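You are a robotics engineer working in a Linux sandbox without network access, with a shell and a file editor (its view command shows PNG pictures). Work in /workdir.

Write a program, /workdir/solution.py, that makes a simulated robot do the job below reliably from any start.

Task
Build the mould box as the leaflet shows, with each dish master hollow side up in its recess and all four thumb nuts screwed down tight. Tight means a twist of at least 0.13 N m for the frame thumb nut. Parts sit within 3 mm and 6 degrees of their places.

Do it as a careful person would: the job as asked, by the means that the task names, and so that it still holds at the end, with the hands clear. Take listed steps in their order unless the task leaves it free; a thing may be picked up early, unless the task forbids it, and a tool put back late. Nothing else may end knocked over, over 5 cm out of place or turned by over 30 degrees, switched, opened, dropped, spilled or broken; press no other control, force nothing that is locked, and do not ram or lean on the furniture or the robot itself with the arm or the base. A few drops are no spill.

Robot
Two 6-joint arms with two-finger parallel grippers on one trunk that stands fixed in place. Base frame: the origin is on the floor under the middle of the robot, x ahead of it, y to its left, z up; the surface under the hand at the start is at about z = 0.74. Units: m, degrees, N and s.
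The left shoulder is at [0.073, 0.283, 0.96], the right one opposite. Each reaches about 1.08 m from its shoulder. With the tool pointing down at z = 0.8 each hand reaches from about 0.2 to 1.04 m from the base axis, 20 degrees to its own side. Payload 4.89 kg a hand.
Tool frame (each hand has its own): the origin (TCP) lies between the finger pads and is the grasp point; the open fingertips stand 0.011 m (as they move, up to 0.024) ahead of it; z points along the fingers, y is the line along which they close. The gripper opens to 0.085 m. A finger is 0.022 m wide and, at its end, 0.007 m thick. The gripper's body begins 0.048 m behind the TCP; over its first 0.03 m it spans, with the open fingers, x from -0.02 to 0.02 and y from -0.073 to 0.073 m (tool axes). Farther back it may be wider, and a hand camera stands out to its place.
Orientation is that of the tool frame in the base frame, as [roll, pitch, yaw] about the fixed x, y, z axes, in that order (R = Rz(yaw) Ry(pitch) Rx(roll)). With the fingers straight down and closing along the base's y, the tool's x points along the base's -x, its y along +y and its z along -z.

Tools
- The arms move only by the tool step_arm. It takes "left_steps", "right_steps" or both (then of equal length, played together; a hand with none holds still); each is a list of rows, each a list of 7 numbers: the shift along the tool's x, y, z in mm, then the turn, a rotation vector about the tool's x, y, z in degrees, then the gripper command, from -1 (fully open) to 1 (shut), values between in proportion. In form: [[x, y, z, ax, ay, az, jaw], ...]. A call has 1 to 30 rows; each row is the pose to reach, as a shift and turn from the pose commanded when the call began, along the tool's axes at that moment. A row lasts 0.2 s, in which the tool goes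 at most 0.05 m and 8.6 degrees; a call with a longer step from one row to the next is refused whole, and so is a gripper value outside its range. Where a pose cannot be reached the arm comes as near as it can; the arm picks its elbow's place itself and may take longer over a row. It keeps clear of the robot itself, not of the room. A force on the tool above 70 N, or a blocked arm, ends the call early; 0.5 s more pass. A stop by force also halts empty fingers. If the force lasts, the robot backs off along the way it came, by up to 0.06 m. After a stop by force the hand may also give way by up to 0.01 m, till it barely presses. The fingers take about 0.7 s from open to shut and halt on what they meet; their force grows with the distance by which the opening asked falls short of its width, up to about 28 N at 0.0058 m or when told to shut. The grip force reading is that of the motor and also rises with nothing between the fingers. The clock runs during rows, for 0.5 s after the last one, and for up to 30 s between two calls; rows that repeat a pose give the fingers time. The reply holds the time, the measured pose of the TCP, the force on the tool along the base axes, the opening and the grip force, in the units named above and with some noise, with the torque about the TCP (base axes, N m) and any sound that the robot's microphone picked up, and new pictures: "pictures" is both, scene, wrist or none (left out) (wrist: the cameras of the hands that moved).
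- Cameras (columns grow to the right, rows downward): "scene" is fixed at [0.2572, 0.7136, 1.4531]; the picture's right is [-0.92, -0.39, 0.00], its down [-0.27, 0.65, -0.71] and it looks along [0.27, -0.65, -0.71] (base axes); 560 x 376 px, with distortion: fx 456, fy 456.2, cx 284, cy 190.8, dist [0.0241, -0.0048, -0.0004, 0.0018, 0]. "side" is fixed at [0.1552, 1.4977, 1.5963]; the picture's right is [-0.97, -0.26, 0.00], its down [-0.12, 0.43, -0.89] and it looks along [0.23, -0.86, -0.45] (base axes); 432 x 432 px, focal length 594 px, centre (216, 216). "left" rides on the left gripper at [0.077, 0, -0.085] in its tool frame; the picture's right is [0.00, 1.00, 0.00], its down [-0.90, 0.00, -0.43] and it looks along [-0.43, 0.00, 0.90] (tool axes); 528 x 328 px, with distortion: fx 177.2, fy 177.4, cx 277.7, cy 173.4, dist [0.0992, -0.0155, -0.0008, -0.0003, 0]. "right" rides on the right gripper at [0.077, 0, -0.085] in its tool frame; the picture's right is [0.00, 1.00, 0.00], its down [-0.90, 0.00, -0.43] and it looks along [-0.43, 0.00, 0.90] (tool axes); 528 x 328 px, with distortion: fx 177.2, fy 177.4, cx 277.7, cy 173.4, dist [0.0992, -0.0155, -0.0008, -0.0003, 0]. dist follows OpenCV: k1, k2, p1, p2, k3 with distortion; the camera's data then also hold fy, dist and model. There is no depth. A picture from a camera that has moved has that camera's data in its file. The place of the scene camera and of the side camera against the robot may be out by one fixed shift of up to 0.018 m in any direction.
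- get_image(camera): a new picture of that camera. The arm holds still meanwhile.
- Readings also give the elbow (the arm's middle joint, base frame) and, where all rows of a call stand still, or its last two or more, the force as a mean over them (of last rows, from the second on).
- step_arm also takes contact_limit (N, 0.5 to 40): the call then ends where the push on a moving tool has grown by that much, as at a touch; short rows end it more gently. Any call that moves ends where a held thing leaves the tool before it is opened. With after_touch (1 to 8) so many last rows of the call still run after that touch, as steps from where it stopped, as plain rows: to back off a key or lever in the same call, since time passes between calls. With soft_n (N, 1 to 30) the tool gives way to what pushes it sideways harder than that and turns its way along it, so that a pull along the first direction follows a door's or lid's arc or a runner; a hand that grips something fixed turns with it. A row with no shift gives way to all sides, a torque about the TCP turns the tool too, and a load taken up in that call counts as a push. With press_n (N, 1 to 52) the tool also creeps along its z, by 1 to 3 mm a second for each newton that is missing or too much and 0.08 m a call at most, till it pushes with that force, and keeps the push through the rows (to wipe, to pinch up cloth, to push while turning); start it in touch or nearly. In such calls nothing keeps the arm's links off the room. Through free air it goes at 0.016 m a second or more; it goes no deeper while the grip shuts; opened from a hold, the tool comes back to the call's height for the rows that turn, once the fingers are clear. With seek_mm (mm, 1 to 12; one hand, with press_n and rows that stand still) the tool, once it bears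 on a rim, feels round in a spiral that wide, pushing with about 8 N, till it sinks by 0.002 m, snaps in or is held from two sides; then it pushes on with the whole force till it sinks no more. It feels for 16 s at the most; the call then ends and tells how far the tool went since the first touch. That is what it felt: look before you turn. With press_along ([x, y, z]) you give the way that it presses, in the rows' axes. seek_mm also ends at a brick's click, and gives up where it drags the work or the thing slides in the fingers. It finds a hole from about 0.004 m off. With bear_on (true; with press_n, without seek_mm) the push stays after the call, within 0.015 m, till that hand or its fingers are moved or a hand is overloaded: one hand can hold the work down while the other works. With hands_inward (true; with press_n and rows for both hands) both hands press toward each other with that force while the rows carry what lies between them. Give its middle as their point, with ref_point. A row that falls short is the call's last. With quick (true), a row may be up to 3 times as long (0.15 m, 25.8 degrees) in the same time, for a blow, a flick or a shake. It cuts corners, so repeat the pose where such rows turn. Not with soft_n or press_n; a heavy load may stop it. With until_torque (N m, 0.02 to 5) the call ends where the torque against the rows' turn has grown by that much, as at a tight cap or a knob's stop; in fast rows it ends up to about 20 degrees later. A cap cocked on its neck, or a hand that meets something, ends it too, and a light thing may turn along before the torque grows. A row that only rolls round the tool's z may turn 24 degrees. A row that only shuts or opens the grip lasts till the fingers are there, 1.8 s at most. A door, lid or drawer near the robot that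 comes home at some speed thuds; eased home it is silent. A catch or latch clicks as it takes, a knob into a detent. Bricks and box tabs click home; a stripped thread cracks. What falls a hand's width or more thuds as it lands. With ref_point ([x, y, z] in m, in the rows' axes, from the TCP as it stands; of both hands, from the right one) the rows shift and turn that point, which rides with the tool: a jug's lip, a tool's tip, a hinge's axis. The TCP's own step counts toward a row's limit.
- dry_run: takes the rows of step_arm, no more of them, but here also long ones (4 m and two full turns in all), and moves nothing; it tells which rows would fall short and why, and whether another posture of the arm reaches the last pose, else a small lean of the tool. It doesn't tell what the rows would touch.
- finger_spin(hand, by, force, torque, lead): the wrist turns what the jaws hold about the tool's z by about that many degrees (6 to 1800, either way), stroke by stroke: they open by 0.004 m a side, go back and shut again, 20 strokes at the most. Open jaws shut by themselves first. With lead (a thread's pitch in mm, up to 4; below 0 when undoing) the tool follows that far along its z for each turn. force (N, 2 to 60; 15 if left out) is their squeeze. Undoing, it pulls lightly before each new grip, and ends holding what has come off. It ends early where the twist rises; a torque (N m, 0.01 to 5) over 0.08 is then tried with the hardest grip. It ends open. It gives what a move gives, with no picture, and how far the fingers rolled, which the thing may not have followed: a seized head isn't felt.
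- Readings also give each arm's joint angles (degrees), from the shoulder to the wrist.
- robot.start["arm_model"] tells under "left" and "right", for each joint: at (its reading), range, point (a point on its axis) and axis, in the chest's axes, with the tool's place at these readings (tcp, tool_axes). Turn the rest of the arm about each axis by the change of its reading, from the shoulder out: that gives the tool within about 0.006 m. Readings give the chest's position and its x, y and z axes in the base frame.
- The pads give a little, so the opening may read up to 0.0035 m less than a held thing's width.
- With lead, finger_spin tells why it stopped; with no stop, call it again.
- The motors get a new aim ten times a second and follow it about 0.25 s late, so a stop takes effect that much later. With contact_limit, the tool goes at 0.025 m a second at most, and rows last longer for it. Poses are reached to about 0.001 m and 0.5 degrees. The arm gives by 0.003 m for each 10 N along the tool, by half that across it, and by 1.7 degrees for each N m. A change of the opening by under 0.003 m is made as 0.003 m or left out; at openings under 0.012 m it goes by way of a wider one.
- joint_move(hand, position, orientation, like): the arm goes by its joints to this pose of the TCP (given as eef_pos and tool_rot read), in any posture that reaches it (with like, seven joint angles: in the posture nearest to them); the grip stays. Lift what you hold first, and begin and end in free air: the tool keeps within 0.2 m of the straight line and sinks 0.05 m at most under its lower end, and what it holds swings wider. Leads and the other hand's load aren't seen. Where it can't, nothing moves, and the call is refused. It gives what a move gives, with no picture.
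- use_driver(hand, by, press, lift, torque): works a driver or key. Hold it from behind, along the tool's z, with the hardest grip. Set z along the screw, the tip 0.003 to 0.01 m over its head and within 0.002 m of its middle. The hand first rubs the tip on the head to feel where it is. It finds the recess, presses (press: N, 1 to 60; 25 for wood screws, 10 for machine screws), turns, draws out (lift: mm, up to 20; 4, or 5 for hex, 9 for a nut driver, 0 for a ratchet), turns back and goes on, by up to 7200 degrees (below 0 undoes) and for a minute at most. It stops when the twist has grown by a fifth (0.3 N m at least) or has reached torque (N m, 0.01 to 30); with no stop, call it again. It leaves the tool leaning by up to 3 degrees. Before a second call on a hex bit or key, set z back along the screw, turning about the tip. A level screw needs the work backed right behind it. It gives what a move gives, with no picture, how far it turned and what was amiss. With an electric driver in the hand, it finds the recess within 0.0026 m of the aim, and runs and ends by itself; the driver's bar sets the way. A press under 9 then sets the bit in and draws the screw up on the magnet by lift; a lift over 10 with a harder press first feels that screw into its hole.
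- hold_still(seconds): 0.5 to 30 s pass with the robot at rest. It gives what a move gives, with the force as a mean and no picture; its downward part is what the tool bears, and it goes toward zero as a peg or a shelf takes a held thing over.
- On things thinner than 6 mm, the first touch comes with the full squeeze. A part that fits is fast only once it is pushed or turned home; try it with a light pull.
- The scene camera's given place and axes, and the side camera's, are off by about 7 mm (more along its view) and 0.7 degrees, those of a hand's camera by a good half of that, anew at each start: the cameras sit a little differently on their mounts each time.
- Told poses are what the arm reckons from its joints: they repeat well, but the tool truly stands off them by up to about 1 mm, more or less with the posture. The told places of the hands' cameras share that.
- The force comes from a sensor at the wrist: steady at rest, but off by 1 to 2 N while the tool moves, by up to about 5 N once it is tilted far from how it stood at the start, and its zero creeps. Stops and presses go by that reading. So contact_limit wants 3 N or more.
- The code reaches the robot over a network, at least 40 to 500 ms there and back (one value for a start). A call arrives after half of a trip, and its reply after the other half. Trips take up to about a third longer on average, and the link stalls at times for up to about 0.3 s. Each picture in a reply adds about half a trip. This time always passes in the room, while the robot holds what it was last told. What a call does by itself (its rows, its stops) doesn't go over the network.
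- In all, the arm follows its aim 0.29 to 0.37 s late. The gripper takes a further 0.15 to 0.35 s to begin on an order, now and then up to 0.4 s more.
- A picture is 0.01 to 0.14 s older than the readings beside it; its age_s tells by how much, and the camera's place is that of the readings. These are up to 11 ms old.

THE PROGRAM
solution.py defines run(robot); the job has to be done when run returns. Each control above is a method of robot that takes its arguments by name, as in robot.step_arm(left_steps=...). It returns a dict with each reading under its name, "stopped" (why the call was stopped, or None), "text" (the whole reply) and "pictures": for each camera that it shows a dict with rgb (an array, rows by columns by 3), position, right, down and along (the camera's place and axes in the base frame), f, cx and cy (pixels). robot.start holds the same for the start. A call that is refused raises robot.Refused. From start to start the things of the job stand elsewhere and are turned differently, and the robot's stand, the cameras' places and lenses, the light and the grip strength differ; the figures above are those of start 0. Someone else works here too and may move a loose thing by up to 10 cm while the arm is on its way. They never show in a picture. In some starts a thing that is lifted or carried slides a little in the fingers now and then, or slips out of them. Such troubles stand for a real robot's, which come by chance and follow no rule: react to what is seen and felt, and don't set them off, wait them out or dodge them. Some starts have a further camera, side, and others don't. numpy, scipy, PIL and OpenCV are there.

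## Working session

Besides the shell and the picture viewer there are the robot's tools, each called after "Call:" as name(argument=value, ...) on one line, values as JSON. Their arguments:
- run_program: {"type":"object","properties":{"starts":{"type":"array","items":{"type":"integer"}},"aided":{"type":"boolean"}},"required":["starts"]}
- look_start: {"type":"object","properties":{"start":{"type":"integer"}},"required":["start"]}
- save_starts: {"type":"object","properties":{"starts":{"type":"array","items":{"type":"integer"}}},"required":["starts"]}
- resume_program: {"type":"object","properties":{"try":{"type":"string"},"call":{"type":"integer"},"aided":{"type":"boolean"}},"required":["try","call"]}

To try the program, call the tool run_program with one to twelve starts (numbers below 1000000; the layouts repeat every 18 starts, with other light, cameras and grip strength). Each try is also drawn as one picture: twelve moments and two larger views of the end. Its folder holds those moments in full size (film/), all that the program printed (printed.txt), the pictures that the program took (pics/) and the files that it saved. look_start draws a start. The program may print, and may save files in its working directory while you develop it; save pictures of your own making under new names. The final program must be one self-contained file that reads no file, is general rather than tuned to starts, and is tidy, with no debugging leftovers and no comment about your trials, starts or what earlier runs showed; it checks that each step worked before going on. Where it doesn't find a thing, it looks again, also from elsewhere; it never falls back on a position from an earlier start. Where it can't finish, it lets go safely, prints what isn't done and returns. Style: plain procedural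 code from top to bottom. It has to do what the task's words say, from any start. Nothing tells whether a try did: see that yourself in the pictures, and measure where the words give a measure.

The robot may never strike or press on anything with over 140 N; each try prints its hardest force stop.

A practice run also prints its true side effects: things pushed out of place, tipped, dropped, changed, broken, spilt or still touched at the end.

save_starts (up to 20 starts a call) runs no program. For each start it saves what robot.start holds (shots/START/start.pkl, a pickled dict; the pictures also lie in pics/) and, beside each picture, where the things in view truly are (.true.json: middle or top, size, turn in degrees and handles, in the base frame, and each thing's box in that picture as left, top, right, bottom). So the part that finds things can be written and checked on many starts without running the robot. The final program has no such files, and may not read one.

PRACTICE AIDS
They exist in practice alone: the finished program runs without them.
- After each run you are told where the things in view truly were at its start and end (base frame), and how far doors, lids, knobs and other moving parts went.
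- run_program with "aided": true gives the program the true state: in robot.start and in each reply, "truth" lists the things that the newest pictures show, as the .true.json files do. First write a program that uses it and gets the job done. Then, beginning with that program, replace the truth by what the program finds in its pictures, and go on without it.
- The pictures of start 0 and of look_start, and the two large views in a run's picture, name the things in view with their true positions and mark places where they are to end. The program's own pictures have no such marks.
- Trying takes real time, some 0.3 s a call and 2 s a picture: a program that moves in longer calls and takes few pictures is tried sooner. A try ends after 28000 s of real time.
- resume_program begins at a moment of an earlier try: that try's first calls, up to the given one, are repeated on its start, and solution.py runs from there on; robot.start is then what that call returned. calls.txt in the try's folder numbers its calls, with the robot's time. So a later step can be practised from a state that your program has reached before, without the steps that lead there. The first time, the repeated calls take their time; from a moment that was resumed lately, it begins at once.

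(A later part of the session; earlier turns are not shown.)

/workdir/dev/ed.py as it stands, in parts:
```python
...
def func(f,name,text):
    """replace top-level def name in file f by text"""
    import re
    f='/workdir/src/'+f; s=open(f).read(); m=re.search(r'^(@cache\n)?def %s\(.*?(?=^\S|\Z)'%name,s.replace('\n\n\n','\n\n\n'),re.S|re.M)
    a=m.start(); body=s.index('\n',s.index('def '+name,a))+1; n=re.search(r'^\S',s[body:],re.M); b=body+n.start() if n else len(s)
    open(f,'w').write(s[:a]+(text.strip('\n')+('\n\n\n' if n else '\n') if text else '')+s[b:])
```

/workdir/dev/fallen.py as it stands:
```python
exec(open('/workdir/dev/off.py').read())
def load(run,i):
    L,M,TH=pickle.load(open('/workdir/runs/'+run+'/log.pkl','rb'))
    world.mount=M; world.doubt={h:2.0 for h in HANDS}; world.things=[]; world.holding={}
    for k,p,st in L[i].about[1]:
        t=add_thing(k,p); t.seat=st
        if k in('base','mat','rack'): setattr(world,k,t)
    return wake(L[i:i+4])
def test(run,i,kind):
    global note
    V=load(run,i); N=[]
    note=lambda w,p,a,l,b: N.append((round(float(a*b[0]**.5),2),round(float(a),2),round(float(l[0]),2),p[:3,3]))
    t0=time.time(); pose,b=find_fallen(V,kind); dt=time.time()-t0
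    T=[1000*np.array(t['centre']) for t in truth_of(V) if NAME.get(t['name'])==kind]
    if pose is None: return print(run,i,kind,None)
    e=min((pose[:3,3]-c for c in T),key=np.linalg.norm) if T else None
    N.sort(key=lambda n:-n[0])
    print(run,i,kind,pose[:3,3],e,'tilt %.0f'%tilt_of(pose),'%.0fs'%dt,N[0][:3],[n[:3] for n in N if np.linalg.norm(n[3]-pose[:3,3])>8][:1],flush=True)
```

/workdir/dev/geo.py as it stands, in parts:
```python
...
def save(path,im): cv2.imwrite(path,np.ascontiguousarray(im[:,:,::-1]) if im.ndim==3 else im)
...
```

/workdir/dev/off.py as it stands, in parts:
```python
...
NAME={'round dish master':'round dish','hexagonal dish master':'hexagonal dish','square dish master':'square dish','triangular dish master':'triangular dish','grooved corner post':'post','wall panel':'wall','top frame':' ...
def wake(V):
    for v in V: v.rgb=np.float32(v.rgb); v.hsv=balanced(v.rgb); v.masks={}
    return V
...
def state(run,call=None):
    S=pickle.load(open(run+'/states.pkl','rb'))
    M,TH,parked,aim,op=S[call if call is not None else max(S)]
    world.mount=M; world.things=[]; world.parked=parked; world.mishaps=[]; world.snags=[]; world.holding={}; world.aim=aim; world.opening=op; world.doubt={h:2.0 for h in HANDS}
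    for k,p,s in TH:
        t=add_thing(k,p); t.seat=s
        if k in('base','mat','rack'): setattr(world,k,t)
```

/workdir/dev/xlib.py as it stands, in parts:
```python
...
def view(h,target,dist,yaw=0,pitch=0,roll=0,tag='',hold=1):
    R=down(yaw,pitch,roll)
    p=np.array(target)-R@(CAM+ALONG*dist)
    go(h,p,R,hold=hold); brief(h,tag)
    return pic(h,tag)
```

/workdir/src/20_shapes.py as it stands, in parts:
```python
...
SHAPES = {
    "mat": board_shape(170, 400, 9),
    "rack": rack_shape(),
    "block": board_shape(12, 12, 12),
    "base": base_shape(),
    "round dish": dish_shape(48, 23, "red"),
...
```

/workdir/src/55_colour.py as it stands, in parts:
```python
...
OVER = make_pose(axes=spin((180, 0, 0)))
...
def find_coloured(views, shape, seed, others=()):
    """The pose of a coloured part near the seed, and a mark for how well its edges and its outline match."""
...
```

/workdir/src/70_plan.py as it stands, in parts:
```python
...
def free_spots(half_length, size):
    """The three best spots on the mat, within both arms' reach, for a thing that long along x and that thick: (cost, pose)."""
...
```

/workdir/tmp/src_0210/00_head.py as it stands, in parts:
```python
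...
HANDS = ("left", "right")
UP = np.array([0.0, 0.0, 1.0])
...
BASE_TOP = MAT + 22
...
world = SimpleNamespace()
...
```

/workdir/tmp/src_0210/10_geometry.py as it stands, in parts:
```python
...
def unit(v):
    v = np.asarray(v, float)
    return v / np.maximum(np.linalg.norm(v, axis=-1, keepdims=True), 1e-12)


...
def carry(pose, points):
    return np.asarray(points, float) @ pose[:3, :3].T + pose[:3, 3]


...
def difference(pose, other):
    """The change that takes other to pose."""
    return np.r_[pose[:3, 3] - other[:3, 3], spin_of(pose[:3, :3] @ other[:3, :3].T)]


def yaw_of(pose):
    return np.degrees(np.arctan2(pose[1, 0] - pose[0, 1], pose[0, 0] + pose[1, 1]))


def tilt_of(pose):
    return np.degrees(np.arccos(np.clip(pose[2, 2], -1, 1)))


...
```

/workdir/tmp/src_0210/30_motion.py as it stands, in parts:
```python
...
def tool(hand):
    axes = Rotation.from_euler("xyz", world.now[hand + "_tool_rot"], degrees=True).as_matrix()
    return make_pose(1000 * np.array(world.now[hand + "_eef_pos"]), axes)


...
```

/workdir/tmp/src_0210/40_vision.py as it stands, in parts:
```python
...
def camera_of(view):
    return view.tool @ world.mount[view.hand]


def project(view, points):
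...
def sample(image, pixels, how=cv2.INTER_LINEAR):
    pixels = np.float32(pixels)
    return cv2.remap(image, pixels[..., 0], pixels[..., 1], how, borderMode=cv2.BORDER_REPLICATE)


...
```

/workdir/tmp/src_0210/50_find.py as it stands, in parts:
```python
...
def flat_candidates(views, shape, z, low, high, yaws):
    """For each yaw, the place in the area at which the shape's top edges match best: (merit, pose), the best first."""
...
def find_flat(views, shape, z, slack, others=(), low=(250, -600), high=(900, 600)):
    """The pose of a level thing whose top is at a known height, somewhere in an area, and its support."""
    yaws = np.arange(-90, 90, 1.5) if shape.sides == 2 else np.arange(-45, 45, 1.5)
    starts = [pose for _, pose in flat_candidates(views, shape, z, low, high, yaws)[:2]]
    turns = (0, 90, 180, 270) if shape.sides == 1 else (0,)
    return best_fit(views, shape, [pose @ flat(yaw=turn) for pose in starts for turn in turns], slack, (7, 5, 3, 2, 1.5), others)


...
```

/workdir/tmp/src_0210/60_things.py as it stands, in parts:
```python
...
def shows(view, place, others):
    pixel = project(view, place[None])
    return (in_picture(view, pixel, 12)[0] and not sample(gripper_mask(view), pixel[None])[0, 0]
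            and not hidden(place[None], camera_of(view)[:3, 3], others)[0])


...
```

View /workdir/tmp/a.png

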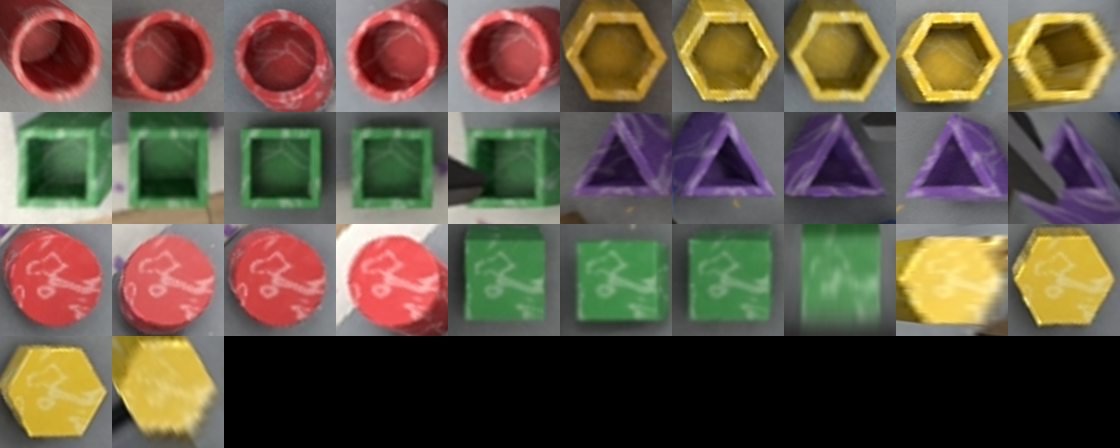

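```bash
cd /workdir && cat > tmp/p4.py <<'E'
exec(open('dev/off.py').read())
np.set_printoptions(precision=2)
R=pickle.load(open('tmp/faces2.pkl','rb'))
res={}
def contrast(view,shape,pose):
    ring=shape.edges[(shape.edges[:,8]>0.5)&(shape.edges[:,11]>0.5)]
    out=np.cross(ring[:,3:6],UP)
    b=[np.median(sample(view.hsv[...,2],project(view,carry(pose,ring[:,:3]+k*out))[None])) for k in (2.5,-2.5)]
    return np.log((b[0]+5)/(b[1]+5))
for run,i,kind,down,pose,d,v,M in R:
    world.mount=M; sh=SHAPES[kind]
    cosv=unit(camera_of(v)[:3,3]-pose[:3,3])@pose[:3,2]
    res.setdefault((kind,down),[]).append((contrast(v,sh,pose),cosv,d))
for k,a in sorted(res.items()):
    a=np.array(a); o=a[a[:,0].argsort()]
    print(k,len(a),np.percentile(a[:,0],[0,5,25,50,75,95,100]), 'extremes',(o[-3:] if k[1] else o[:3]).ravel())
E
python3 tmp/p4.py
```

```text
('hexagonal dish', False) 60 [0.36 0.42 0.5  0.58 0.65 0.75 0.83] extremes [  0.36   0.33 227.78   0.39   0.81 248.55   0.41   0.56 182.41]
('hexagonal dish', True) 4 [-0.04 -0.04 -0.03 -0.02 -0.01 -0.01 -0.01] extremes [ -0.02   0.38 195.6   -0.02   0.94 216.31  -0.01   0.94 217.47]
('round dish', False) 60 [0.33 0.41 0.49 0.57 0.63 0.7  0.75] extremes [  0.33   0.34 194.95   0.39   0.35 229.47   0.41   0.75 242.74]
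('round dish', True) 24 [-0.05 -0.05 -0.04 -0.04 -0.03 -0.02 -0.02] extremes [ -0.02   0.93 217.57  -0.02   0.99 195.92  -0.02   0.93 217.55]
('square dish', False) 60 [0.47 0.52 0.61 0.67 0.77 0.89 0.91] extremes [  0.47   0.58 183.71   0.51   0.93 211.79   0.52   0.58 184.45]
('square dish', True) 20 [-0.04 -0.04 -0.02 -0.01 -0.01 -0.    0.01] extremes [ -0.01   0.93 201.13  -0.     0.4  200.39   0.01   0.94 222.53]
('triangular dish', False) 58 [0.26 0.51 0.68 0.76 0.83 0.98 0.99] extremes [  0.26   0.29 249.59   0.28   0.4  259.9    0.49   0.39 199.85]
```

```bash
cd /workdir && cp -r src tmp/src_0240 && cat > tmp/e4.py <<'E'
exec(open('dev/ed.py').read())
func('src/55_colour.py','hollow_side_up','''def hollowness(view, shape, pose):
    """Above zero where the view shows the top as a bright rim round a dark inside, below zero where it shows it plain."""
    if unit(camera_of(view)[:3, 3] - pose[:3, 3]) @ pose[:3, 2] < 0.3:
        return 0
    lip = shape.edges[(shape.edges[:, 8] > 0.5) & (shape.edges[:, 11] > 0.5)]
    bands = np.array([lip[:, :3] + aside * np.cross(lip[:, 3:6], UP) for aside in (2.5, -2.5)])
    rim, inside = np.median(sample(view.hsv[..., 2], project(view, carry(pose, bands))), axis=1) + 5
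    return np.log(rim / inside) - 0.12


def hollow_side_up(views, shape, pose):
    """The pose, or the same turned over: a dish as its hollow shows, anything else with its z upward."""
    both = sorted((pose, pose @ OVER), key=tilt_of)
    return max(both, key=lambda way: shape.hollow and sum(hollowness(view, shape, way) for view in views))
''')
E
python3 tmp/e4.py; sed -n 68,86p src/55_colour.py; cat > tmp/p5.py <<'E'
exec(open('dev/off.py').read())
np.set_printoptions(precision=2)
ims=[]
for run in sorted(glob.glob('runs/029_*')+glob.glob('runs/030_*')):
    V,M,_=pickle.load(open(run+'/log.pkl','rb'))
    world.mount=dict(M); world.doubt={h:2.0 for h in HANDS}
    groups={}
    for i,v in enumerate(V):
        for t in v.truth or []:
            if 'dish' in t['name'] and 60<t['tilt']<120 and t['centre'][2]<0.776:
                c=1000*np.array(t['centre'])
                if np.linalg.norm(camera_of(v)[:3,3]-c)<260 and shows(v,c,[]) and v.opening>60: groups.setdefault((t['name'],tuple(c.round())),[]).append(i)
    for (name,c),idx in groups.items():
        vs=wake([V[i] for i in idx[:4]]); sh=SHAPES[NAME[name]]
        if len(vs)<2: continue
        pose,mark=find_coloured(vs,sh,np.array(c))
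        print(run[5:],name[:3],idx[:4],'tilt %.0f mark %.2f'%(tilt_of(pose),mark),np.array([hollowness(v,sh,pose) for v in vs],float),np.array([hollowness(v,sh,pose@OVER) for v in vs],float))
E
python3 tmp/p5.py
```

```text
        heights = (seed[2], seed[2] + 8) if seed[2] > MAT + half + 5 else (TABLE + half, MAT + half)
        places = [np.r_[seed[:2], z] + shift for z in heights for shift in shifts]
        return np.repeat(places, len(yaws), 0), np.array([spin((0, 0, yaw)) for _ in places for yaw in yaws])
    leans = [(20, way) for way in range(0, 360, 90)] + [(lean, way) for lean in (55, 90) for way in range(0, 360, 30)]
    axes = np.array([spin((0, 0, way)) @ spin((0, lean, 0)) @ spin((0, 0, yaw - way * (lean < 45))) for lean, way in leans for yaw in yaws])
    return seed + np.resize(0.7 * shifts, (len(axes), 3)), axes


def gap_between(shape, pose, other):
    """How far apart two poses of a shape are, where its symmetry counts for nothing."""
    return cKDTree(carry(pose, shape.corners)).query(carry(other, shape.corners))[0].max()


def hollow_side_up(views, shape, pose):
    """The pose, or the same turned over: a dish as its inner rim shows, anything else with its z upward."""
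    both = sorted((pose, pose @ OVER), key=tilt_of)
    rims = [[match_edges(view, shape, way, 2) for view in views] for way in both]
    merits = [(support(matches) - 0.4) * sum(len(match.index) for match in matches) for matches in rims]
    return both[int(shape.hollow and merits[1] > merits[0])]Traceback (most recent call last):
  File "/workdir/tmp/e4.py", line 2, in <module>
    func('src/55_colour.py','hollow_side_up','''def hollowness(view, shape, pose):
    ~~~~^^^^^^^^^^^^^^^^^^^^^^^^^^^^^^^^^^^^^^^^^^^^^^^^^^^^^^^^^^^^^^^^^^^^^^^^^^
        """Above zero where the view shows the top as a bright rim round a dark inside, below zero where it shows it plain."""
        ^^^^^^^^^^^^^^^^^^^^^^^^^^^^^^^^^^^^^^^^^^^^^^^^^^^^^^^^^^^^^^^^^^^^^^^^^^^^^^^^^^^^^^^^^^^^^^^^^^^^^^^^^^^^^^^^^^^^^^
    ...<11 lines>...
        return max(both, key=lambda way: shape.hollow and sum(hollowness(view, shape, way) for view in views))
        ^^^^^^^^^^^^^^^^^^^^^^^^^^^^^^^^^^^^^^^^^^^^^^^^^^^^^^^^^^^^^^^^^^^^^^^^^^^^^^^^^^^^^^^^^^^^^^^^^^^^^^
    ''')
    ^^^^
  File "<string>", line 6, in func
FileNotFoundError: [Errno 2] No such file or directory: '/workdir/src/src/55_colour.py'
Traceback (most recent call last):
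  File "/workdir/tmp/p5.py", line 17, in <module>
    print(run[5:],name[:3],idx[:4],'tilt %.0f mark %.2f'%(tilt_of(pose),mark),np.array([hollowness(v,sh,pose) for v in vs],float),np.array([hollowness(v,sh,pose@OVER) for v in vs],float))
                                                                                        ^^^^^^^^^^
NameError: name 'hollowness' is not defined
```

```bash
cd /workdir && cat dev/ed.py; sed -i "s#'src/55#'55#" tmp/e4.py && python3 tmp/e4.py && sed -n 80,100p src/55_colour.py && python3 tmp/p5.py
```

```text
def sub(f,a,b):
    f='/workdir/src/'+f; s=open(f).read(); assert s.count(a)==1,(f,s.count(a),a); open(f,'w').write(s.replace(a,b))
def func(f,name,text):
    """replace top-level def name in file f by text"""
    import re
    f='/workdir/src/'+f; s=open(f).read(); m=re.search(r'^(@cache\n)?def %s\(.*?(?=^\S|\Z)'%name,s.replace('\n\n\n','\n\n\n'),re.S|re.M)
    a=m.start(); body=s.index('\n',s.index('def '+name,a))+1; n=re.search(r'^\S',s[body:],re.M); b=body+n.start() if n else len(s)
    open(f,'w').write(s[:a]+(text.strip('\n')+('\n\n\n' if n else '\n') if text else '')+s[b:])

def hollowness(view, shape, pose):
    """Above zero where the view shows the top as a bright rim round a dark inside, below zero where it shows it plain."""
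    if unit(camera_of(view)[:3, 3] - pose[:3, 3]) @ pose[:3, 2] < 0.3:
        return 0
    lip = shape.edges[(shape.edges[:, 8] > 0.5) & (shape.edges[:, 11] > 0.5)]
    bands = np.array([lip[:, :3] + aside * np.cross(lip[:, 3:6], UP) for aside in (2.5, -2.5)])
    rim, inside = np.median(sample(view.hsv[..., 2], project(view, carry(pose, bands))), axis=1) + 5
    return np.log(rim / inside) - 0.12


def hollow_side_up(views, shape, pose):
    """The pose, or the same turned over: a dish as its hollow shows, anything else with its z upward."""
    both = sorted((pose, pose @ OVER), key=tilt_of)
    return max(both, key=lambda way: shape.hollow and sum(hollowness(view, shape, way) for view in views))


def flat_side_up(views, pose, former):
    """A nut's pose, or the same turned over. Its flat side shines evenly and its cone does not; on its rim it points as before."""
    if tilt_of(pose) > 60:
        return pose @ OVER if pose[:3, 2] @ former[:3, 2] < 0 else pose
029_start13 rou [101, 102, 103, 104] tilt 90 mark 0.76 [0.42 0.   0.18 0.  ] [ 0.    0.    0.   -0.16]
029_start13 rou [117, 118, 119, 120] tilt 89 mark 0.81 [0. 0. 0. 0.] [-0.13  0.    0.   -0.17]
029_start13 rou [133, 134, 135, 136] tilt 89 mark 0.78 [0. 0. 0. 0.] [-0.17  0.    0.   -0.15]
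029_start13 rou [146, 147, 148, 152] tilt 89 mark 0.73 [0. 0. 0. 0.] [-0.14  0.   -0.17 -0.13]
029_start13 squ [152, 153] tilt 90 mark 0.78 [0.77 0.  ] [0. 0.]
029_start16 rou [97, 98, 99, 100] tilt 90 mark 0.77 [0.5  0.   0.01 0.  ] [ 0.    0.    0.   -0.15]
029_start16 rou [109, 110, 111, 112] tilt 89 mark 0.81 [0. 0. 0. 0.] [-0.17  0.    0.   -0.13]
029_start16 squ [122, 123, 124, 125] tilt 90 mark 0.75 [0.54 0.   0.18 0.  ] [ 0.    0.    0.   -0.13]
029_start16 squ [134, 135, 136, 137] tilt 90 mark 0.71 [0.   0.05 0.1  0.84] [-0.13  0.    0.    0.  ]
029_start2 squ [119, 120, 121, 122] tilt 90 mark 0.80 [0.34 0.   0.01 0.  ] [ 0.   0.   0.  -0.1]
029_start2 squ [131, 132, 133, 134] tilt 90 mark 0.77 [0.   0.13 0.   0.57] [0. 0. 0. 0.]
029_start9 squ [106, 107] tilt 90 mark 0.77 [0.45 0.  ] [0. 0.]
030_start13 hex [105, 106, 107, 108] tilt 92 mark 0.76 [0.26 0.   0.   0.28] [0. 0. 0. 0.]
030_start13 rou [130, 131, 132, 133] tilt 90 mark 0.80 [0.3 0.  0.  0. ] [0. 0. 0. 0.]
030_start16 squ [118, 119, 120, 121] tilt 90 mark 0.73 [0.43 0.   0.   0.44] [0. 0. 0. 0.]
030_start16 squ [130, 131, 132, 133] tilt 90 mark 0.79 [0. 0. 0. 0.] [ 0.   -0.1   0.   -0.11]
030_start16 squ [144, 145, 146, 147] tilt 90 mark 0.77 [0.3  0.   0.   0.46] [ 0.   -0.11 -0.08  0.  ]
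030_start2 squ [129, 130, 131, 132] tilt 90 mark 0.74 [0.25 0.   0.   0.6 ] [0. 0. 0. 0.]
030_start2 squ [142, 143, 144, 145] tilt 90 mark 0.80 [0. 0. 0. 0.] [-0.14  0.    0.   -0.15]
030_start2 squ [154, 155, 156, 157] tilt 90 mark 0.82 [0. 0. 0. 0.] [-0.07 -0.14 -0.14 -0.09]
030_start2 squ [166, 167] tilt 90 mark 0.78 [0. 0.] [-0.16  0.  ]
030_start2 tri [174, 175] tilt 89 mark 0.76 [0.12 0.  ] [0. 0.]
```

```bash
cd /workdir; grep -l "find_coloured\|notice(" tmp/*.py dev/*.py | xargs ls -lt | head -8; cat tmp/n7.py; cat src/65_survey.py
```

```text
-rw-r--r-- 1 agent agent   986 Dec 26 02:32 tmp/p5.py
-rw-r--r-- 1 agent agent  1125 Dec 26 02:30 tmp/p3.py
-rw-r--r-- 1 agent agent  1106 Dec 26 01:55 tmp/n9.py
-rw-r--r-- 1 agent agent   827 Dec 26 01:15 tmp/n6.py
-rw-r--r-- 1 agent agent   399 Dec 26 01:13 tmp/t13.py
-rw-r--r-- 1 agent agent  4984 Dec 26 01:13 tmp/e1.py
-rw-r--r-- 1 agent agent   419 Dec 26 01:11 tmp/n4.py
-rw-r--r-- 1 agent agent  1195 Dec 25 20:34 tmp/t14.py
exec(open('dev/off.py').read())
def in_reach(*a): return True
def use(h): pass
def show(tag,t):
    t0=time.time(); p=plan_move(t,resting_places(t.kind,t.pose),grasps_of(t.kind),HANDS)
    if p is None: print(tag,None,'%.0fs'%(time.time()-t0)); return None
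    a,b=t.pose@p.grasp.pose,p.goal@p.grasp.pose
    print(tag,p.hand,'cost %.0f'%p.cost,'pick h %.0f lean %.0f camz %.1f'%(heading_of(a),lean_of(a),a[2,0]),'place h %.0f lean %.0f camz %.1f'%(heading_of(b),lean_of(b),b[2,0]),p.goal[:3,3],'tilt %.0f'%tilt_of(p.goal),'rooms %.1f %.1f'%(room_for(a,p.grasp.width,t),room_for(b,p.grasp.width,t)),'open',p.opening,'%.0fs'%(time.time()-t0),flush=True)
    return p
for run in ('runs/028_start20','runs/028_start19','runs/028_start35'):
    state(run); world.things=[t for t in world.things if t.seat is not None or t.kind!='nut']
    print(run,world.base.pose[:3,3],world.mat.pose[:3,3])
    for x,y,z in ((0,330,6),(-140,30,6),(120,150,6),(-190,200,-3),(-110,-110,6)):
        t=add_thing('nut',world.mat.pose@flat(x,y,z)@OVER)
        p=show((x,y),t)
        if p is not None:
            t.pose=raised(p.goal,-2*(tilt_of(p.goal)<100)); show('    then',t)
        forget(t)


# ---------------------------------------------------------------- looking round

SIDE = {"left": 1, "right": -1}


def park(hand):
    if hand not in world.parked:
        travel(hand, pointing_down((400, 430 * SIDE[hand], TABLE + 320)))
        world.parked.add(hand)


def other_than(hand):
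    return HANDS[1 - HANDS.index(hand)]


def use(hand):
    """Takes the other hand out of the way."""
    park(other_than(hand))
    world.parked.discard(hand)


def view_from(hand, pose):
    use(hand)
    travel(hand, pose)
    return look(hand)


def aimed_at(hand, target, distance, heading=0, lean=0):
    """The tool pose from which the hand's camera looks at the target."""
    pose = pointing_down((0, 0, 0), heading, lean)
    camera = pose @ world.mount[hand]
    return shifted(pose, target - camera[:3, 3] - distance * camera[:3, 2])


def views_round_base(hand, base):
    stations = ((0, -15, 270, 30), (-75, -15, 250, 25), (75, -15, 250, 25), (0, 10, 240, -10), (0, -25, 190, 20))
    return [view_from(hand, aimed_at(hand, base[:3, 3] + spin((0, 0, heading)) @ (ahead, 0, 0), distance, heading, lean))
            for heading, lean, distance, ahead in stations]


def sweep(hand):
    """Close views over this hand's half of the mat."""
    places = carry(world.mat.pose, [(x, SIDE[hand] * y, 165) for x, y in ((-90, 60), (-90, 220), (-90, 380), (110, 360), (110, 190))])
    return [view_from(hand, pointing_down(np.maximum(place, (NEAREST, -900, 0)), 0, -12)) for place in places]


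def look_about(place):
    """Looks from four sides at what lies about a place, and books the missing parts that are there."""
    hand, middle = "left" if place[1] > 0 else "right", world.mat.pose[:2, 3]
    x, y = np.maximum(np.minimum(place[:2], middle + (70, 400)), (NEAREST + 40, max(middle[1] - 400, -440)))
    world.opening[hand] = OPEN
    views = [view_from(hand, pointing_down((x + ahead, y - heading / 2, TABLE + 200), heading, lean))
             for heading, ahead, lean in ((-60, -10, -10), (0, -40, -5), (0, 90, -25), (60, -10, -10))]
    note("about", place)
    for kind in filter(missing, PANELS + ("frame",)):
        pose, mark = find_fallen(views, kind)
        note("found", kind, pose, mark)
        if mark > 0.66:
            add_thing(kind, min((pose @ turn for turn in same_looking(kind)), key=tilt_of))
    notice(views)


def search(kind):
    """Looks over the whole mat for a missing part, and then once more from other places. Tells whether it is found."""
    stations = ((-90, -270), (90, -270), (90, -90), (-90, -90), (-90, 130), (90, 130), (90, 350), (-90, 350), (0, -440))
    for shift, (x, y) in product((0, 90), stations):
        look_about(carry(world.mat.pose, (x, y + shift, 0)))
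        if loose_parts(kind):
            return True
    return False


def find_board(views, kind, z, slack=LEVEL):
    pose, backing = find_flat(views, SHAPES[kind], z, slack)
    if backing < 0.25:
        raise Trouble(f"the {kind} is not found")
    return pose


def survey(stations):
    """Looks over the table from these stations, calibrates both cameras on the base, and books all that is there."""
    world.things, world.mount, world.doubt = [], dict(world.told_mount), dict.fromkeys(HANDS, 8.0)
    views = [view_from(hand, pointing_down((x, y * SIDE[hand], TABLE + 250), 0, -5)) for hand in HANDS[::-1] for x, y in stations]
    base, found = find_board(views, "base", BASE_TOP, (10, 10, 3, 1, 1, 3)), []
    world.mat = add_thing("mat", find_board(views, "mat", MAT))
    for hand in HANDS:
        round_base = views_round_base(hand, base)
        found.append(calibrate(round_base, base))
        views += round_base + sweep(hand)
    note("survey", difference(*found))
    if np.linalg.norm(difference(*found)) > 5:
        raise Trouble("the two cameras disagree about the base")
    world.base = add_thing("base", nudged(found[0], difference(found[1], found[0]) / 2))
    world.mat.pose = find_board(views, "mat", MAT)
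    world.rack = add_thing("rack", fit(views, SHAPES["rack"], world.mat.pose @ flat(0, -286, 15), LEVEL)[0])
    frame = add_thing("frame", find_board(views[:4], "frame", MAT + 20))
    for x, y in CORNERS:
        add_thing("block", frame.pose @ flat(STUD * x, STUD * y, -4))
    find_panels(views)
    notice(views)


def take_stock():
    """Surveys the table, and where that fails does so again from elsewhere."""
    for stations in (((360, 220), (600, 220)), ((420, 120), (660, 320)), ((380, 340), (620, 60))):
        try:
            return survey(stations)
        except MISHAPS as trouble:
            print(f"Looking again: {trouble}.")
    raise Trouble("the kit is not found")
```

```bash
cd /workdir && cat tmp/t13.py tmp/t14.py; cat > tmp/p6.py <<'E'
exec(open('dev/off.py').read())
def in_reach(*a): return True
def use(h): pass
import types
for run in sorted(glob.glob('runs/028_*')+glob.glob('runs/026_*')+glob.glob('runs/030_*')):
    S=pickle.load(open(run+'/states.pkl','rb')); state(run,min(S))
    out=[]
    for kind,size in (('nut',11),('square dish',28.3),('triangular dish',28)):
        sp=free_spots(0,size); out.append((len(sp),['%.0f'%c for c,_ in sp]))
    print(run[5:],out,flush=True)
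E
python3 tmp/p6.py
```

```text
exec(open('/workdir/dev/fallen.py').read())
def tn(run,i,kind):
    V=load(run,i)
    n=len(world.things); t0=time.time()
    for v in V: print('   seeds',[p[1].round().tolist() for p in stray_patches(v,kind)])
    notice(V)
    print(run,i,'%.0fs'%(time.time()-t0),[(t.kind,t.pose[:3,3],'tilt %.0f'%tilt_of(t.pose)) for t in world.things[n:]])
for i in (142,166,177,188): tn('028_start19',i,'nut')
exec(open('/workdir/dev/off.py').read())
runs=sorted(glob.glob('/workdir/runs/019_start*'))+sorted(glob.glob('/workdir/runs/020_start*'))+sorted(glob.glob('/workdir/runs/024_start*'))+['/workdir/runs/022_start14','/workdir/runs/022_start15']
_fc=find_coloured
def find_coloured(v,sh,*a):
    r=_fc(v,sh,*a); MK.append((sh.colour,round(float(r[1]),2))); return r
for run in runs[int(sys.argv[1])::2]:
    L,M,TH=pickle.load(open(run+'/log.pkl','rb'))
    S=pickle.load(open(run+'/states.pkl','rb')); state(run,min(S))
    V=wake(L[:24]); old=[t for t in world.things if t.kind in SMALL_PARTS]; MK=[]
    world.things=[t for t in world.things if t.kind not in SMALL_PARTS]; t0=time.time()
    notice(V); new=[t for t in world.things if t.kind in SMALL_PARTS]
    d=lambda a,B: min([gap_between(a.shape,a.pose,b.pose) for b in B if b.kind==a.kind]+[99])
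    print(run[-11:],'%.0fs'%(time.time()-t0),len(old),len(new),'tries',len(MK),[m[1] for m in MK if m[0]=='brass'],'changed',[(t.kind,t.pose[:3,3].round().tolist(),round(tilt_of(t.pose)),round(d(t,old),1)) for t in new if d(t,old)>2],'gone',[(t.kind,t.pose[:3,3].round().tolist(),round(tilt_of(t.pose))) for t in old if d(t,new)>2],flush=True)
026_start21 [(3, ['3', '13', '23']), (3, ['10', '38', '57']), (3, ['10', '37', '57'])]
026_start25 [(3, ['8', '16', '30']), (3, ['39', '49', '65']), (3, ['39', '48', '64'])]
026_start28 [(3, ['14', '26', '44']), (2, ['49', '61']), (2, ['48', '60'])]
026_start29 [(3, ['1', '14', '15']), (3, ['23', '48', '49']), (3, ['22', '48', '49'])]
028_start18 [(3, ['2', '15', '18']), (3, ['10', '50', '52']), (3, ['9', '49', '52'])]
028_start19 [(3, ['0', '4', '17']), (3, ['14', '38', '52']), (3, ['14', '38', '51'])]
028_start20 [(3, ['1', '9', '19']), (3, ['28', '44', '54']), (3, ['28', '43', '53'])]
028_start23 [(3, ['0', '0', '2']), (3, ['4', '21', '27']), (3, ['3', '20', '27'])]
028_start24 [(3, ['0', '2', '11']), (3, ['7', '23', '46']), (3, ['6', '23', '45'])]
028_start26 [(3, ['17', '31', '40']), (3, ['52', '65', '104']), (3, ['51', '65', '104'])]
028_start32 [(3, ['28', '44', '56']), (1, ['63']), (1, ['62'])]
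028_start33 [(3, ['6', '19', '28']), (3, ['40', '53', '63']), (3, ['40', '53', '62'])]
028_start34 [(3, ['0', '0', '2']), (3, ['0', '12', '22']), (3, ['0', '12', '22'])]
028_start35 [(3, ['0', '1', '2']), (3, ['12', '24', '35']), (3, ['11', '23', '35'])]
030_start13 [(3, ['0', '19', '29']), (3, ['22', '54', '63']), (3, ['22', '53', '62'])]
030_start16 [(3, ['0', '0', '2']), (3, ['0', '13', '23']), (3, ['0', '12', '22'])]
030_start2 [(3, ['1', '9', '20']), (3, ['27', '44', '54']), (3, ['27', '43', '54'])]
030_start9 [(3, ['24', '36', '53']), (3, ['59', '66', '94']), (3, ['58', '66', '94'])]
```

```bash
cd /workdir && sed -i "s/d=lambda a,B: min(\[gap_between(a.shape,a.pose,b.pose) for/d=lambda a,B: min([gap_between(a.shape,a.pose,b.pose)+50*(a.shape.hollow and a.pose[:3,2]@b.pose[:3,2]<0) for/" tmp/t14.py && (python3 tmp/t14.py 0 > tmp/o0.txt 2>&1 & python3 tmp/t14.py 1 > tmp/o1.txt 2>&1; wait); cut -c1-330 tmp/o0.txt tmp/o1.txt
```

```text
019_start11 16s 12 12 tries 13 [0.32, 0.69, 0.57, 0.69, 0.71] changed [('nut', [642.0, 79.0, 755.0], 0, np.float64(2.1)), ('nut', [701.0, 376.0, 746.0], 0, np.float64(2.1))] gone [('nut', [642.0, 79.0, 755.0], 0), ('nut', [701.0, 377.0, 746.0], 0)]
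/019_start6 15s 12 12 tries 12 [0.73, 0.8, 0.78, 0.49] changed [('nut', [299.0, 425.0, 755.0], 0, np.float64(2.2))] gone [('nut', [299.0, 425.0, 755.0], 0)]
/020_start1 18s 12 12 tries 12 [0.78, 0.61, 0.61, 0.79] changed [('nut', [726.0, 145.0, 755.0], 0, np.float64(2.6))] gone [('nut', [726.0, 145.0, 755.0], 0)]
/020_start5 14s 12 12 tries 12 [0.82, 0.82, 0.84, 0.66] changed [] gone [('nut', [385.0, 193.0, 751.0], 89)]
024_start10 15s 12 12 tries 12 [0.74, 0.74, 0.84, 0.86] changed [('nut', [502.0, 230.0, 755.0], 0, np.float64(2.1))] gone [('nut', [502.0, 230.0, 755.0], 0)]
024_start13 17s 12 12 tries 12 [0.77, 0.68, 0.75, 0.5] changed [('nut', [456.0, 423.0, 746.0], 0, np.float64(2.2))] gone [('nut', [456.0, 423.0, 746.0], 0)]
022_start14 14s 12 12 tries 12 [0.71, 0.77, 0.81, 0.65] changed [] gone []
/019_start3 17s 12 12 tries 12 [0.75, 0.75, 0.71, 0.87] changed [('nut', [501.0, 391.0, 755.0], 0, np.float64(2.5)), ('nut', [653.0, 466.0, 751.0], 90, np.float64(10.9)), ('nut', [541.0, 318.0, 755.0], 0, np.float64(2.1))] gone [('nut', [501.0, 391.0, 755.0], 0), ('nut', [654.0, 469.0, 746.0], 0), ('nut', [541.0, 318.0, 755.0], 
/019_start8 16s 12 12 tries 12 [0.65, 0.71, 0.73, 0.84] changed [('nut', [751.0, 375.0, 750.0], 30, np.float64(2.9)), ('nut', [601.0, 375.0, 755.0], 0, np.float64(2.3))] gone [('nut', [751.0, 375.0, 750.0], 34), ('nut', [601.0, 375.0, 755.0], 0)]
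/020_start2 14s 12 12 tries 12 [0.82, 0.73, 0.84, 0.68] changed [('nut', [452.0, 92.0, 755.0], 0, np.float64(2.4))] gone [('nut', [452.0, 92.0, 755.0], 0)]
/020_start7 15s 12 12 tries 12 [0.61, 0.76, 0.55, 0.69] changed [('nut', [417.0, 153.0, 755.0], 0, np.float64(2.1)), ('nut', [406.0, 75.0, 755.0], 0, np.float64(2.1)), ('nut', [425.0, 377.0, 746.0], 0, np.float64(2.4))] gone [('nut', [417.0, 153.0, 755.0], 0), ('nut', [406.0, 75.0, 755.0], 0), ('nut', [425.0, 377.0, 746.0], 0)]
024_start12 15s 12 12 tries 12 [0.79, 0.67, 0.79, 0.75] changed [('nut', [329.0, 349.0, 755.0], 0, np.float64(2.5))] gone [('nut', [329.0, 349.0, 755.0], 0)]
/024_start9 15s 12 12 tries 12 [0.76, 0.79, 0.7, 0.82] changed [('nut', [635.0, 54.0, 755.0], 0, np.float64(2.0))] gone [('nut', [635.0, 54.0, 755.0], 0)]
022_start15 14s 12 12 tries 12 [0.8, 0.8, 0.78, 0.78] changed [('nut', [834.0, 81.0, 755.0], 0, np.float64(2.2))] gone [('nut', [834.0, 81.0, 755.0], 0)]
```

```bash
cd /workdir && grep -v "gripped\|  hold\|    base\|insert" runs/028_start35/notes.txt | cut -c1-170 | sed -n 1,60p; cat runs/028_start24/printed.txt; head -5 runs/028_start24/notes.txt; head -5 runs/028_start24/calls.txt; ls runs/028_start24 runs/028_start24/pics | head -20
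```

```text
   76 #51 survey [-0.1  0.4 -0.9 -0.  -0.1  0.3]
   76 #51 STEP round dish
  119 #77   refit round dish view 25 [319.5 356.  760.9] tilt 0 moved [ 0.1 -0.   0.4] 0.91
  129 #101   missed [0.6 0.2 0.3] w 0.0
  134 #104 TROUBLE the grip missed the round dish 
  134 #104 STEP round dish
  148 #129   refit round dish view 27 [316.2 289.5 760.9] tilt 0 moved [ -3.3 -66.5  -0.1] 0.87
  148 #129 TROUBLE the round dish is not where it was 
  158 #137   ABOUT 28 [319.5 356.  760.9]
  158 #137 STEP round dish
  169 #143   refit round dish view 33 [316.3 289.5 760.4] tilt 1 moved [-0.3  0.1 -0.4] 0.91
  179 #150 plan round dish left cost 19 open 62 width 46.6 grip 34 heading 25 lean 1 -> heading 11 [555.3  61.  772.8]
  207 #171   seated 0.87 0.87 [-0.1  0.1 -0.2  0.5  0.6  0.2] [-0.8 -0.1 -0.3] w 85.1
  207 #171   placed [ 0.2 -0.  -0.  -0.  -0.  -0.2] 0.87 [-0.8 -0.1 -0.3] w 85.1
  207 #171 STEP hexagonal dish
  212 #177   refit hexagonal dish view 40 [255.8 -71.7 760.4] tilt 0 moved [-0.4 -0.3 -0.3] 0.91
  222 #184 plan hexagonal dish left cost 10 open 60 width 44.0 grip 35 heading -7 lean 0 -> heading 26 [475.5  66.9 775.9]
  246 #201   seated 0.85 0.86 [ 0.   0.1 -0.3  0.7  0.3 -0. ] [-0.2 -0.1  0. ] w 84.7
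  246 #201   placed [ 0.1 -0.4 -0.   0.  -0.   0.5] 0.85 [-0.2 -0.1  0. ] w 84.7
  246 #201 STEP square dish
  254 #207   refit square dish view 47 [229.  462.  756.7] tilt 17 moved [ 0.9 -0.2  1.2] 0.81
  264 #214 relay square dish left cost 88 open 56 width 40.0 grip 35 heading -11 lean 28 -> heading 1 [289.9   8.7 770.7]
  266 #215    stop: stopped in row 5 (left hand): the held thing left the tool; the commanded pose is now the measured one
  266 #215 TROUBLE the square dish has slipped out of the fingers 
  276 #223   ABOUT 49 [237.2 460.4 898.4]
  276 #223 STEP square dish
  284 #229   refit square dish view 54 [265.5 504.4 759.9] tilt 90 moved [-0.   0.6  0.1] 0.62
  305 #317   ABOUT 55 [265.5 504.4 759.9]
  305 #317 STEP square dish
  320 #357   refit square dish view 60 [265.5 504.6 759.9] tilt 90 moved [-0.2  0.5 -0.1] 0.74
  326 #388   refit square dish view 61 [265.5 504.1 760. ] tilt 90 moved [ 0.  -0.6  0.1] 0.68
  334 #393   refit square dish view 62 [265.3 504.6 759.9] tilt 90 moved [-0.2  0.5 -0.1] 0.69
  358 #454 relay square dish left cost 166 open 56 width 40.0 grip 35 heading 113 lean 60 -> heading -89 [289.9   8.7 760.6]
  368 #457   slid [-2.3  0.   1.6  0.  11.4  0. ] 0.24 [ 1.1 -0.3 -1.1] w 40.0
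  382 #465   refit square dish view 66 [289.8 -12.5 761.1] tilt 0 moved [  0.1 -20.9   0.5] 0.85
  382 #465 STEP square dish
  390 #471   refit square dish view 68 [289.5 -12.5 760.6] tilt 0 moved [-0.3 -0.  -0.5] 0.87
  399 #478 plan square dish left cost 7 open 56 width 40.0 grip 35 heading 1 lean 0 -> heading -4 [560.9 141.1 772.4]
  426 #499   seated 0.79 0.82 [-0.4 -0.6  1.3 -1.2  0.   0. ] [-0.4 -0.1  0.5] w 84.7
  426 #499   placed [-0.2  0.1  0.  -0.   0.  -0.8] 0.79 [-0.4 -0.1  0.5] w 84.7
  426 #499 STEP triangular dish
  433 #505   refit triangular dish view 75 [306.7 229.  760.8] tilt 0 moved [-0.4  0.1 -0.1] 0.90
  442 #512 plan triangular dish left cost 15 open 58 width 42.2 grip 34 heading -46 lean 0 -> heading -34 [474.9 149.2 775.8]
  469 #533   seated 0.85 0.86 [-0.2 -0.  -0.1 -0.5  1.4  0.1] [-0.6  0.2  0.5] w 84.7
  469 #533   placed [-0.2  0.1 -0.  -0.  -0.  -0.1] 0.85 [-0.6  0.2  0.5] w 84.7
  469 #533 STEP orange divider
  477 #539   refit orange divider view 82 [ 292.3 -216.7  772.2] tilt 0 moved [0.2 0.6 0. ] 0.92
  486 #546 plan orange divider left cost 11 open 22 width 5.9 grip 33 heading -90 lean 1 -> heading -4 [518.7 104.1 784.1]
  508 #563   seated 0.92 0.92 [-0.  -0.1  0.3 -0.1 -0.1 -0. ] [-1.1  0.2  0.3] w 85.1
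  508 #563   placed [-0.5 -0.4  0.   0.   0.   0.2] 0.92 [-1.1  0.2  0.3] w 85.1
  508 #563 STEP teal divider
  518 #570   refit teal divider view 89 [ 343.9 -215.8  772.6] tilt 1 moved [0.1 0.1 0. ] 0.93
  526 #577 plan teal divider left cost 20 open 22 width 5.9 grip 33 heading -89 lean 1 -> heading 86 [518.8 104.  784.1]
  554 #595   seated 0.85 0.90 [-0.1 -0.   1.3 -0.1 -0.4  0. ] [-0.2 -0.3  0.1] w 84.7
  554 #595   placed [ 0.3 -0.3  0.1  0.  -0.   0.1] 0.85 [-0.2 -0.3  0.1] w 84.7
  554 #595 STEP post
  567 #609   refit post view 96 [252.7 255.5 775.9] tilt 0 moved [-0.1  0.5  0. ] 0.71
  575 #616 plan post left cost 45 open 42 width 25.9 grip 35 heading -38 lean 15 -> heading -4 [428.3  25.2 793.9]
  611 #641   seated 0.82 0.81 [ 0.1 -0.1 -0.1 -0.4 -0.3 -0.1] [-0.1 -0.2  0.6] w 84.7
  611 #641   placed [ 0.6  0.2 -0.   0.   0.  -0.1] 0.82 [-0.1 -0.2  0.6] w 84.7
Looking again: the base is not seen well enough.
The mould box is built.
  113 #71 survey [-0.   0.2  0.7  0.1 -0.2 -0.2]
  113 #71 STEP round dish
  155 #86   refit round dish view 34 [236.9 446.  757. ] tilt 14 moved [ 0.1 -0.3 -0.8] 0.83
  164 #92   gripped 35 [-0.2 -0.6 -0. ] seeming [0.  0.  0.3] 0.86
  166 #93 relay round dish left cost 90 open 62 width 46.4 grip 23 heading -14 lean 31 -> heading 1 [296.3 -43.6 772.3]
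1 2.3 s step_arm
2 4.4 s step_arm
3 4.5 s get_image
4 6.7 s step_arm
5 6.8 s get_image
runs/028_start24:
calls.txt
film
film.png
log.pkl
notes.txt
pics
printed.txt
solution.py
states.pkl

runs/028_start24/pics:
000_left.json
000_left.png
000_right.json
000_right.png
000_scene.json
000_scene.png
000_side.json
000_side.png
```

```bash
cd /workdir && cat src/62_fallen.py
```

```text
# ---------------------------------------------------------------- finding a panel or the frame wherever it has fallen

def tone_mask(view, kind):
    """Where a view has the colour of this kind; the walls are light, the frame is dark."""
    if SHAPES[kind].colour:
        return colour_mask(view, SHAPES[kind].colour)
    brightness = view.hsv[..., 2] / np.percentile(view.hsv[..., 2], 90)
    return np.uint8((view.hsv[..., 1] < 0.25) & (brightness > 0.68 if kind == "wall" else brightness < 0.5))


def straight_edges(view):
    """The lines of sight to both ends of each long straight edge that borders on the tone."""
    plain, tone = (cv2.undistort(np.uint8(image), view.lens, view.bend) for image in (view.rgb, cv2.dilate(view.tone, np.ones((5, 5)))))
    ends = np.vstack([cv2.createLineSegmentDetector().detect(channel)[0].reshape(-1, 2, 2) for channel in cv2.split(plain)[::2]])
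    borders = sample(tone, np.linspace(ends[:, 0], ends[:, 1], 9)).mean(0) > 0.6
    ends = ends[borders & (np.linalg.norm(ends[:, 0] - ends[:, 1], axis=1) > 20)]
    return np.dstack([ends, np.ones(ends.shape[:2])]) @ np.linalg.inv(view.lens).T @ camera_of(view)[:3, :3].T


def within(edges, depth):
    """Points that lie this deep in a body, behind its edges."""
    return edges[..., :3] - depth * (edges[..., 6:9] + edges[..., 9:12])


def evidence(views, edges):
    """For each set of edge rows, how well the views show edges there, and how much of the tone just within them."""
    lined, toned, count = 0, 0, 0.1 * len(views) * edges.shape[1]
    for view in views:
        pixels, sight = project(view, edges[..., :3]), camera_of(view)[:3, 3] - edges[..., :3]
        along, field = unit(project(view, edges[..., :3] + edges[..., 3:6]) - pixels), sample(view.field, pixels)
        seen = in_picture(view, pixels) & (sample(view.gripper, pixels) == 0)
        seen &= np.maximum((sight * edges[..., 6:9]).sum(2), (sight * edges[..., 9:12]).sum(2)) >= 0
        match = field[..., 0] * (along[..., 1] ** 2 - along[..., 0] ** 2) - 2 * field[..., 1] * along.prod(2)
        lined, count = lined + (match * seen).sum(1), count + seen.sum(1)
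        toned = toned + (sample(view.tone, project(view, within(edges, 3))) * seen).sum(1)
    return lined / count, toned / count


def stray_lines(views):
    """Poses whose x runs along the long straight edges in space that touch no known thing, the clearest first."""
    known = [solid(carry(thing.pose, thing.shape.corners)) for thing in world.things] + [leaflet(70)]
    lines, sights = [], [(camera_of(view)[:3, 3], straight_edges(view)) for view in views]
    for (eye, rays), (other_eye, other_rays) in permutations(sights, 2):
        planes = np.cross(other_rays[:, 0], other_rays[:, 1])
        ends = eye + rays * ((planes @ (other_eye - eye))[:, None, None] / np.einsum("mk,nek->mne", planes, rays))[..., None]
        span, sight = ends[:, :, 1] - ends[:, :, 0], ends.mean(2) - other_eye
        between = (np.cross(other_rays[:, None, 0], sight) * np.cross(sight, other_rays[:, None, 1])).sum(2) > 0
        about = (abs(carry(inverse(world.mat.pose), ends) - (0, 0, 53)) < (250, 500, 60)).all((2, 3))
        length = np.linalg.norm(span, axis=2)
        lines += [line for line in ends[between & about & (abs(length - 125) < 95) & (abs(span[..., 2]) < 0.7 * length)]
                  if clearance(line.mean(0)[None], known) > 2.5]
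    if not lines:
        return []
    lengths, poses = np.linalg.norm(np.diff(lines, axis=1)[:, 0], axis=1), []
    lined = evidence(views, np.array([edge(*line, 0 * UP, 0 * UP, length / 20) for line, length in zip(lines, lengths)]))[0]
    for a, b in np.array(lines)[np.argsort(-lined * lengths ** 0.3)[:400]]:
        if all(abs(carry(inverse(pose), (a, b))[:, 1:]).max() > 4 for pose in poses):
            along, level = unit(b - a), unit(np.cross(UP, b - a))
            poses.append(make_pose((a + b) / 2, np.column_stack([along, level, np.cross(along, level)])))
    return poses[:24]


def find_fallen(views, kind):
    """The pose of a panel or the frame, however it lies, and a mark. Each stray line is tried as one of its top edges."""
    for view in views:
        view.tone, view.gripper = tone_mask(view, kind), gripper_mask(view)
        view.field = cv2.GaussianBlur(edge_directions(view.rgb, 0.07), (0, 0), 1.5)
    shape, guesses, found = SHAPES[kind], [], [(None, 0)]
    brink, breadth = shape.corners.max(0) * (0, 1, 1), np.ptp(shape.corners[:, 1:], axis=0).max()
    trials = np.array([flat(yaw=yaw) @ make_pose((x, 0, 0), spin((roll, 0, 0))) @ make_pose(-brink)
                       for yaw in (0, 180) for x in range(-60, 61, 6) for roll in np.arange(0, 360, 330 / breadth)])
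    rows = shape.edges[::len(shape.edges) // 80]
    firm = [planes for thing in world.things if thing.kind not in SMALL_PARTS or thing.seat is not None
            for planes in moved_solids(thing.pose, thing.shape.solids, -0.5)] + [leaflet(70)]
    for line in stray_lines(views):
        poses = line @ trials
        heights = poses[:, 2, :3] @ shape.corners.T + poses[:, 2, 3:]
        poses = poses[(heights.min(1) > TABLE - 5) & (heights.max(1) < TABLE + 135)]
        if len(poses):
            edges = np.array([moved_edges(pose, rows) for pose in poses])
            merits = np.prod(evidence(views, edges), axis=0)
            guesses += [(merits[k], poses[k]) for k in np.argsort(-merits)[:12] if clearance(within(edges[k], 3), firm) > -2][:3]
    for _, guess in sorted(guesses, key=lambda pair: -pair[0])[:15]:
        pose, backing = fit(views, shape, guess, (5, 5, 5, 8, 8, 4), (5, 3, 2, 1.5), screens_at(guess[:3, 3]))
        edges = moved_edges(pose, shape.edges)
        if clearance(within(edges, 3), firm) > -1:
            found.append((pose, backing * evidence(views, edges[None])[1][0] ** 0.5))
            note("fallen", pose, backing, *evidence(views, edges[None]))
    return max(found, key=lambda pair: pair[1])
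```

```bash
cd /workdir && cat > tmp/p7.py <<'E'
exec(open('dev/off.py').read())
run='runs/028_start24'
V,M,_=pickle.load(open(run+'/log.pkl','rb')); state(run,None); base=world.base.pose
print(base[:3,3],yaw_of(base))
wake(V[:20])
world.mount={h:[v.mount for v in V if v.hand==h][0] for h in HANDS}; world.doubt=dict.fromkeys(HANDS,8.0)
for h in HANDS: print(h,difference(M[h],world.mount[h]))
p,b=find_flat(V[:4],SHAPES['base'],BASE_TOP,(10,10,3,1,1,3)); print(p[:3,3],yaw_of(p),b)
for m,q in flat_candidates(V[:4],SHAPES['base'],BASE_TOP,(250,-600),(900,600),np.arange(-45,45,1.5))[:6]: print('%.3f'%m,q[:3,3],yaw_of(q))
from PIL import Image
Image.fromarray(np.uint8(np.vstack([np.hstack([V[0].rgb,V[1].rgb]),np.hstack([V[2].rgb,V[3].rgb]),np.hstack([V[4].rgb,V[5].rgb])]))).save('tmp/a.png')
print([(v.hand,v.tool[:3,3].round().tolist()) for v in V[:16]])
E
python3 tmp/p7.py
```

```text
[490.7  54.1 769.8] -176.1902426957077
left [ 4.5  0.6 -8.3 -0.3  0.4  0.1]
right [-0.8  1.  -4.8 -0.3  0.  -0.3]
[484.6 325.3 773.3] 0.6839554020980008 0.44707165321574216
0.305 [490. 326. 771.] 0.0
0.301 [490. 326. 771.] 1.5000000000000002
0.291 [490. 324. 771.] 3.0000000000000004
0.289 [488. 324. 771.] -1.5000000000000002
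0.263 [494.  54. 771.] 4.5
0.255 [488. 322. 771.] -3.0000000000000004
[('right', [360.0, -220.0, 990.0]), ('right', [600.0, -220.0, 990.0]), ('left', [360.0, 220.0, 990.0]), ('left', [601.0, 220.0, 990.0]), ('left', [518.0, 325.0, 937.0]), ('left', [492.0, 295.0, 918.0]), ('left', [493.0, 356.0, 918.0]), ('left', [426.0, 325.0, 899.0]), ('left', [536.0, 326.0, 855.0]), ('right', [419.0, -120.0, 990.0]), ('right', [660.0, -321.0, 990.0]), ('left', [419.0, 120.0, 990.0]), ('left', [661.0, 320.0, 990.0]), ('left', [526.0, 51.0, 927.0]), ('left', [502.0, 21.0, 908.0]), ('left', [501.0, 82.0, 907.0])]
```

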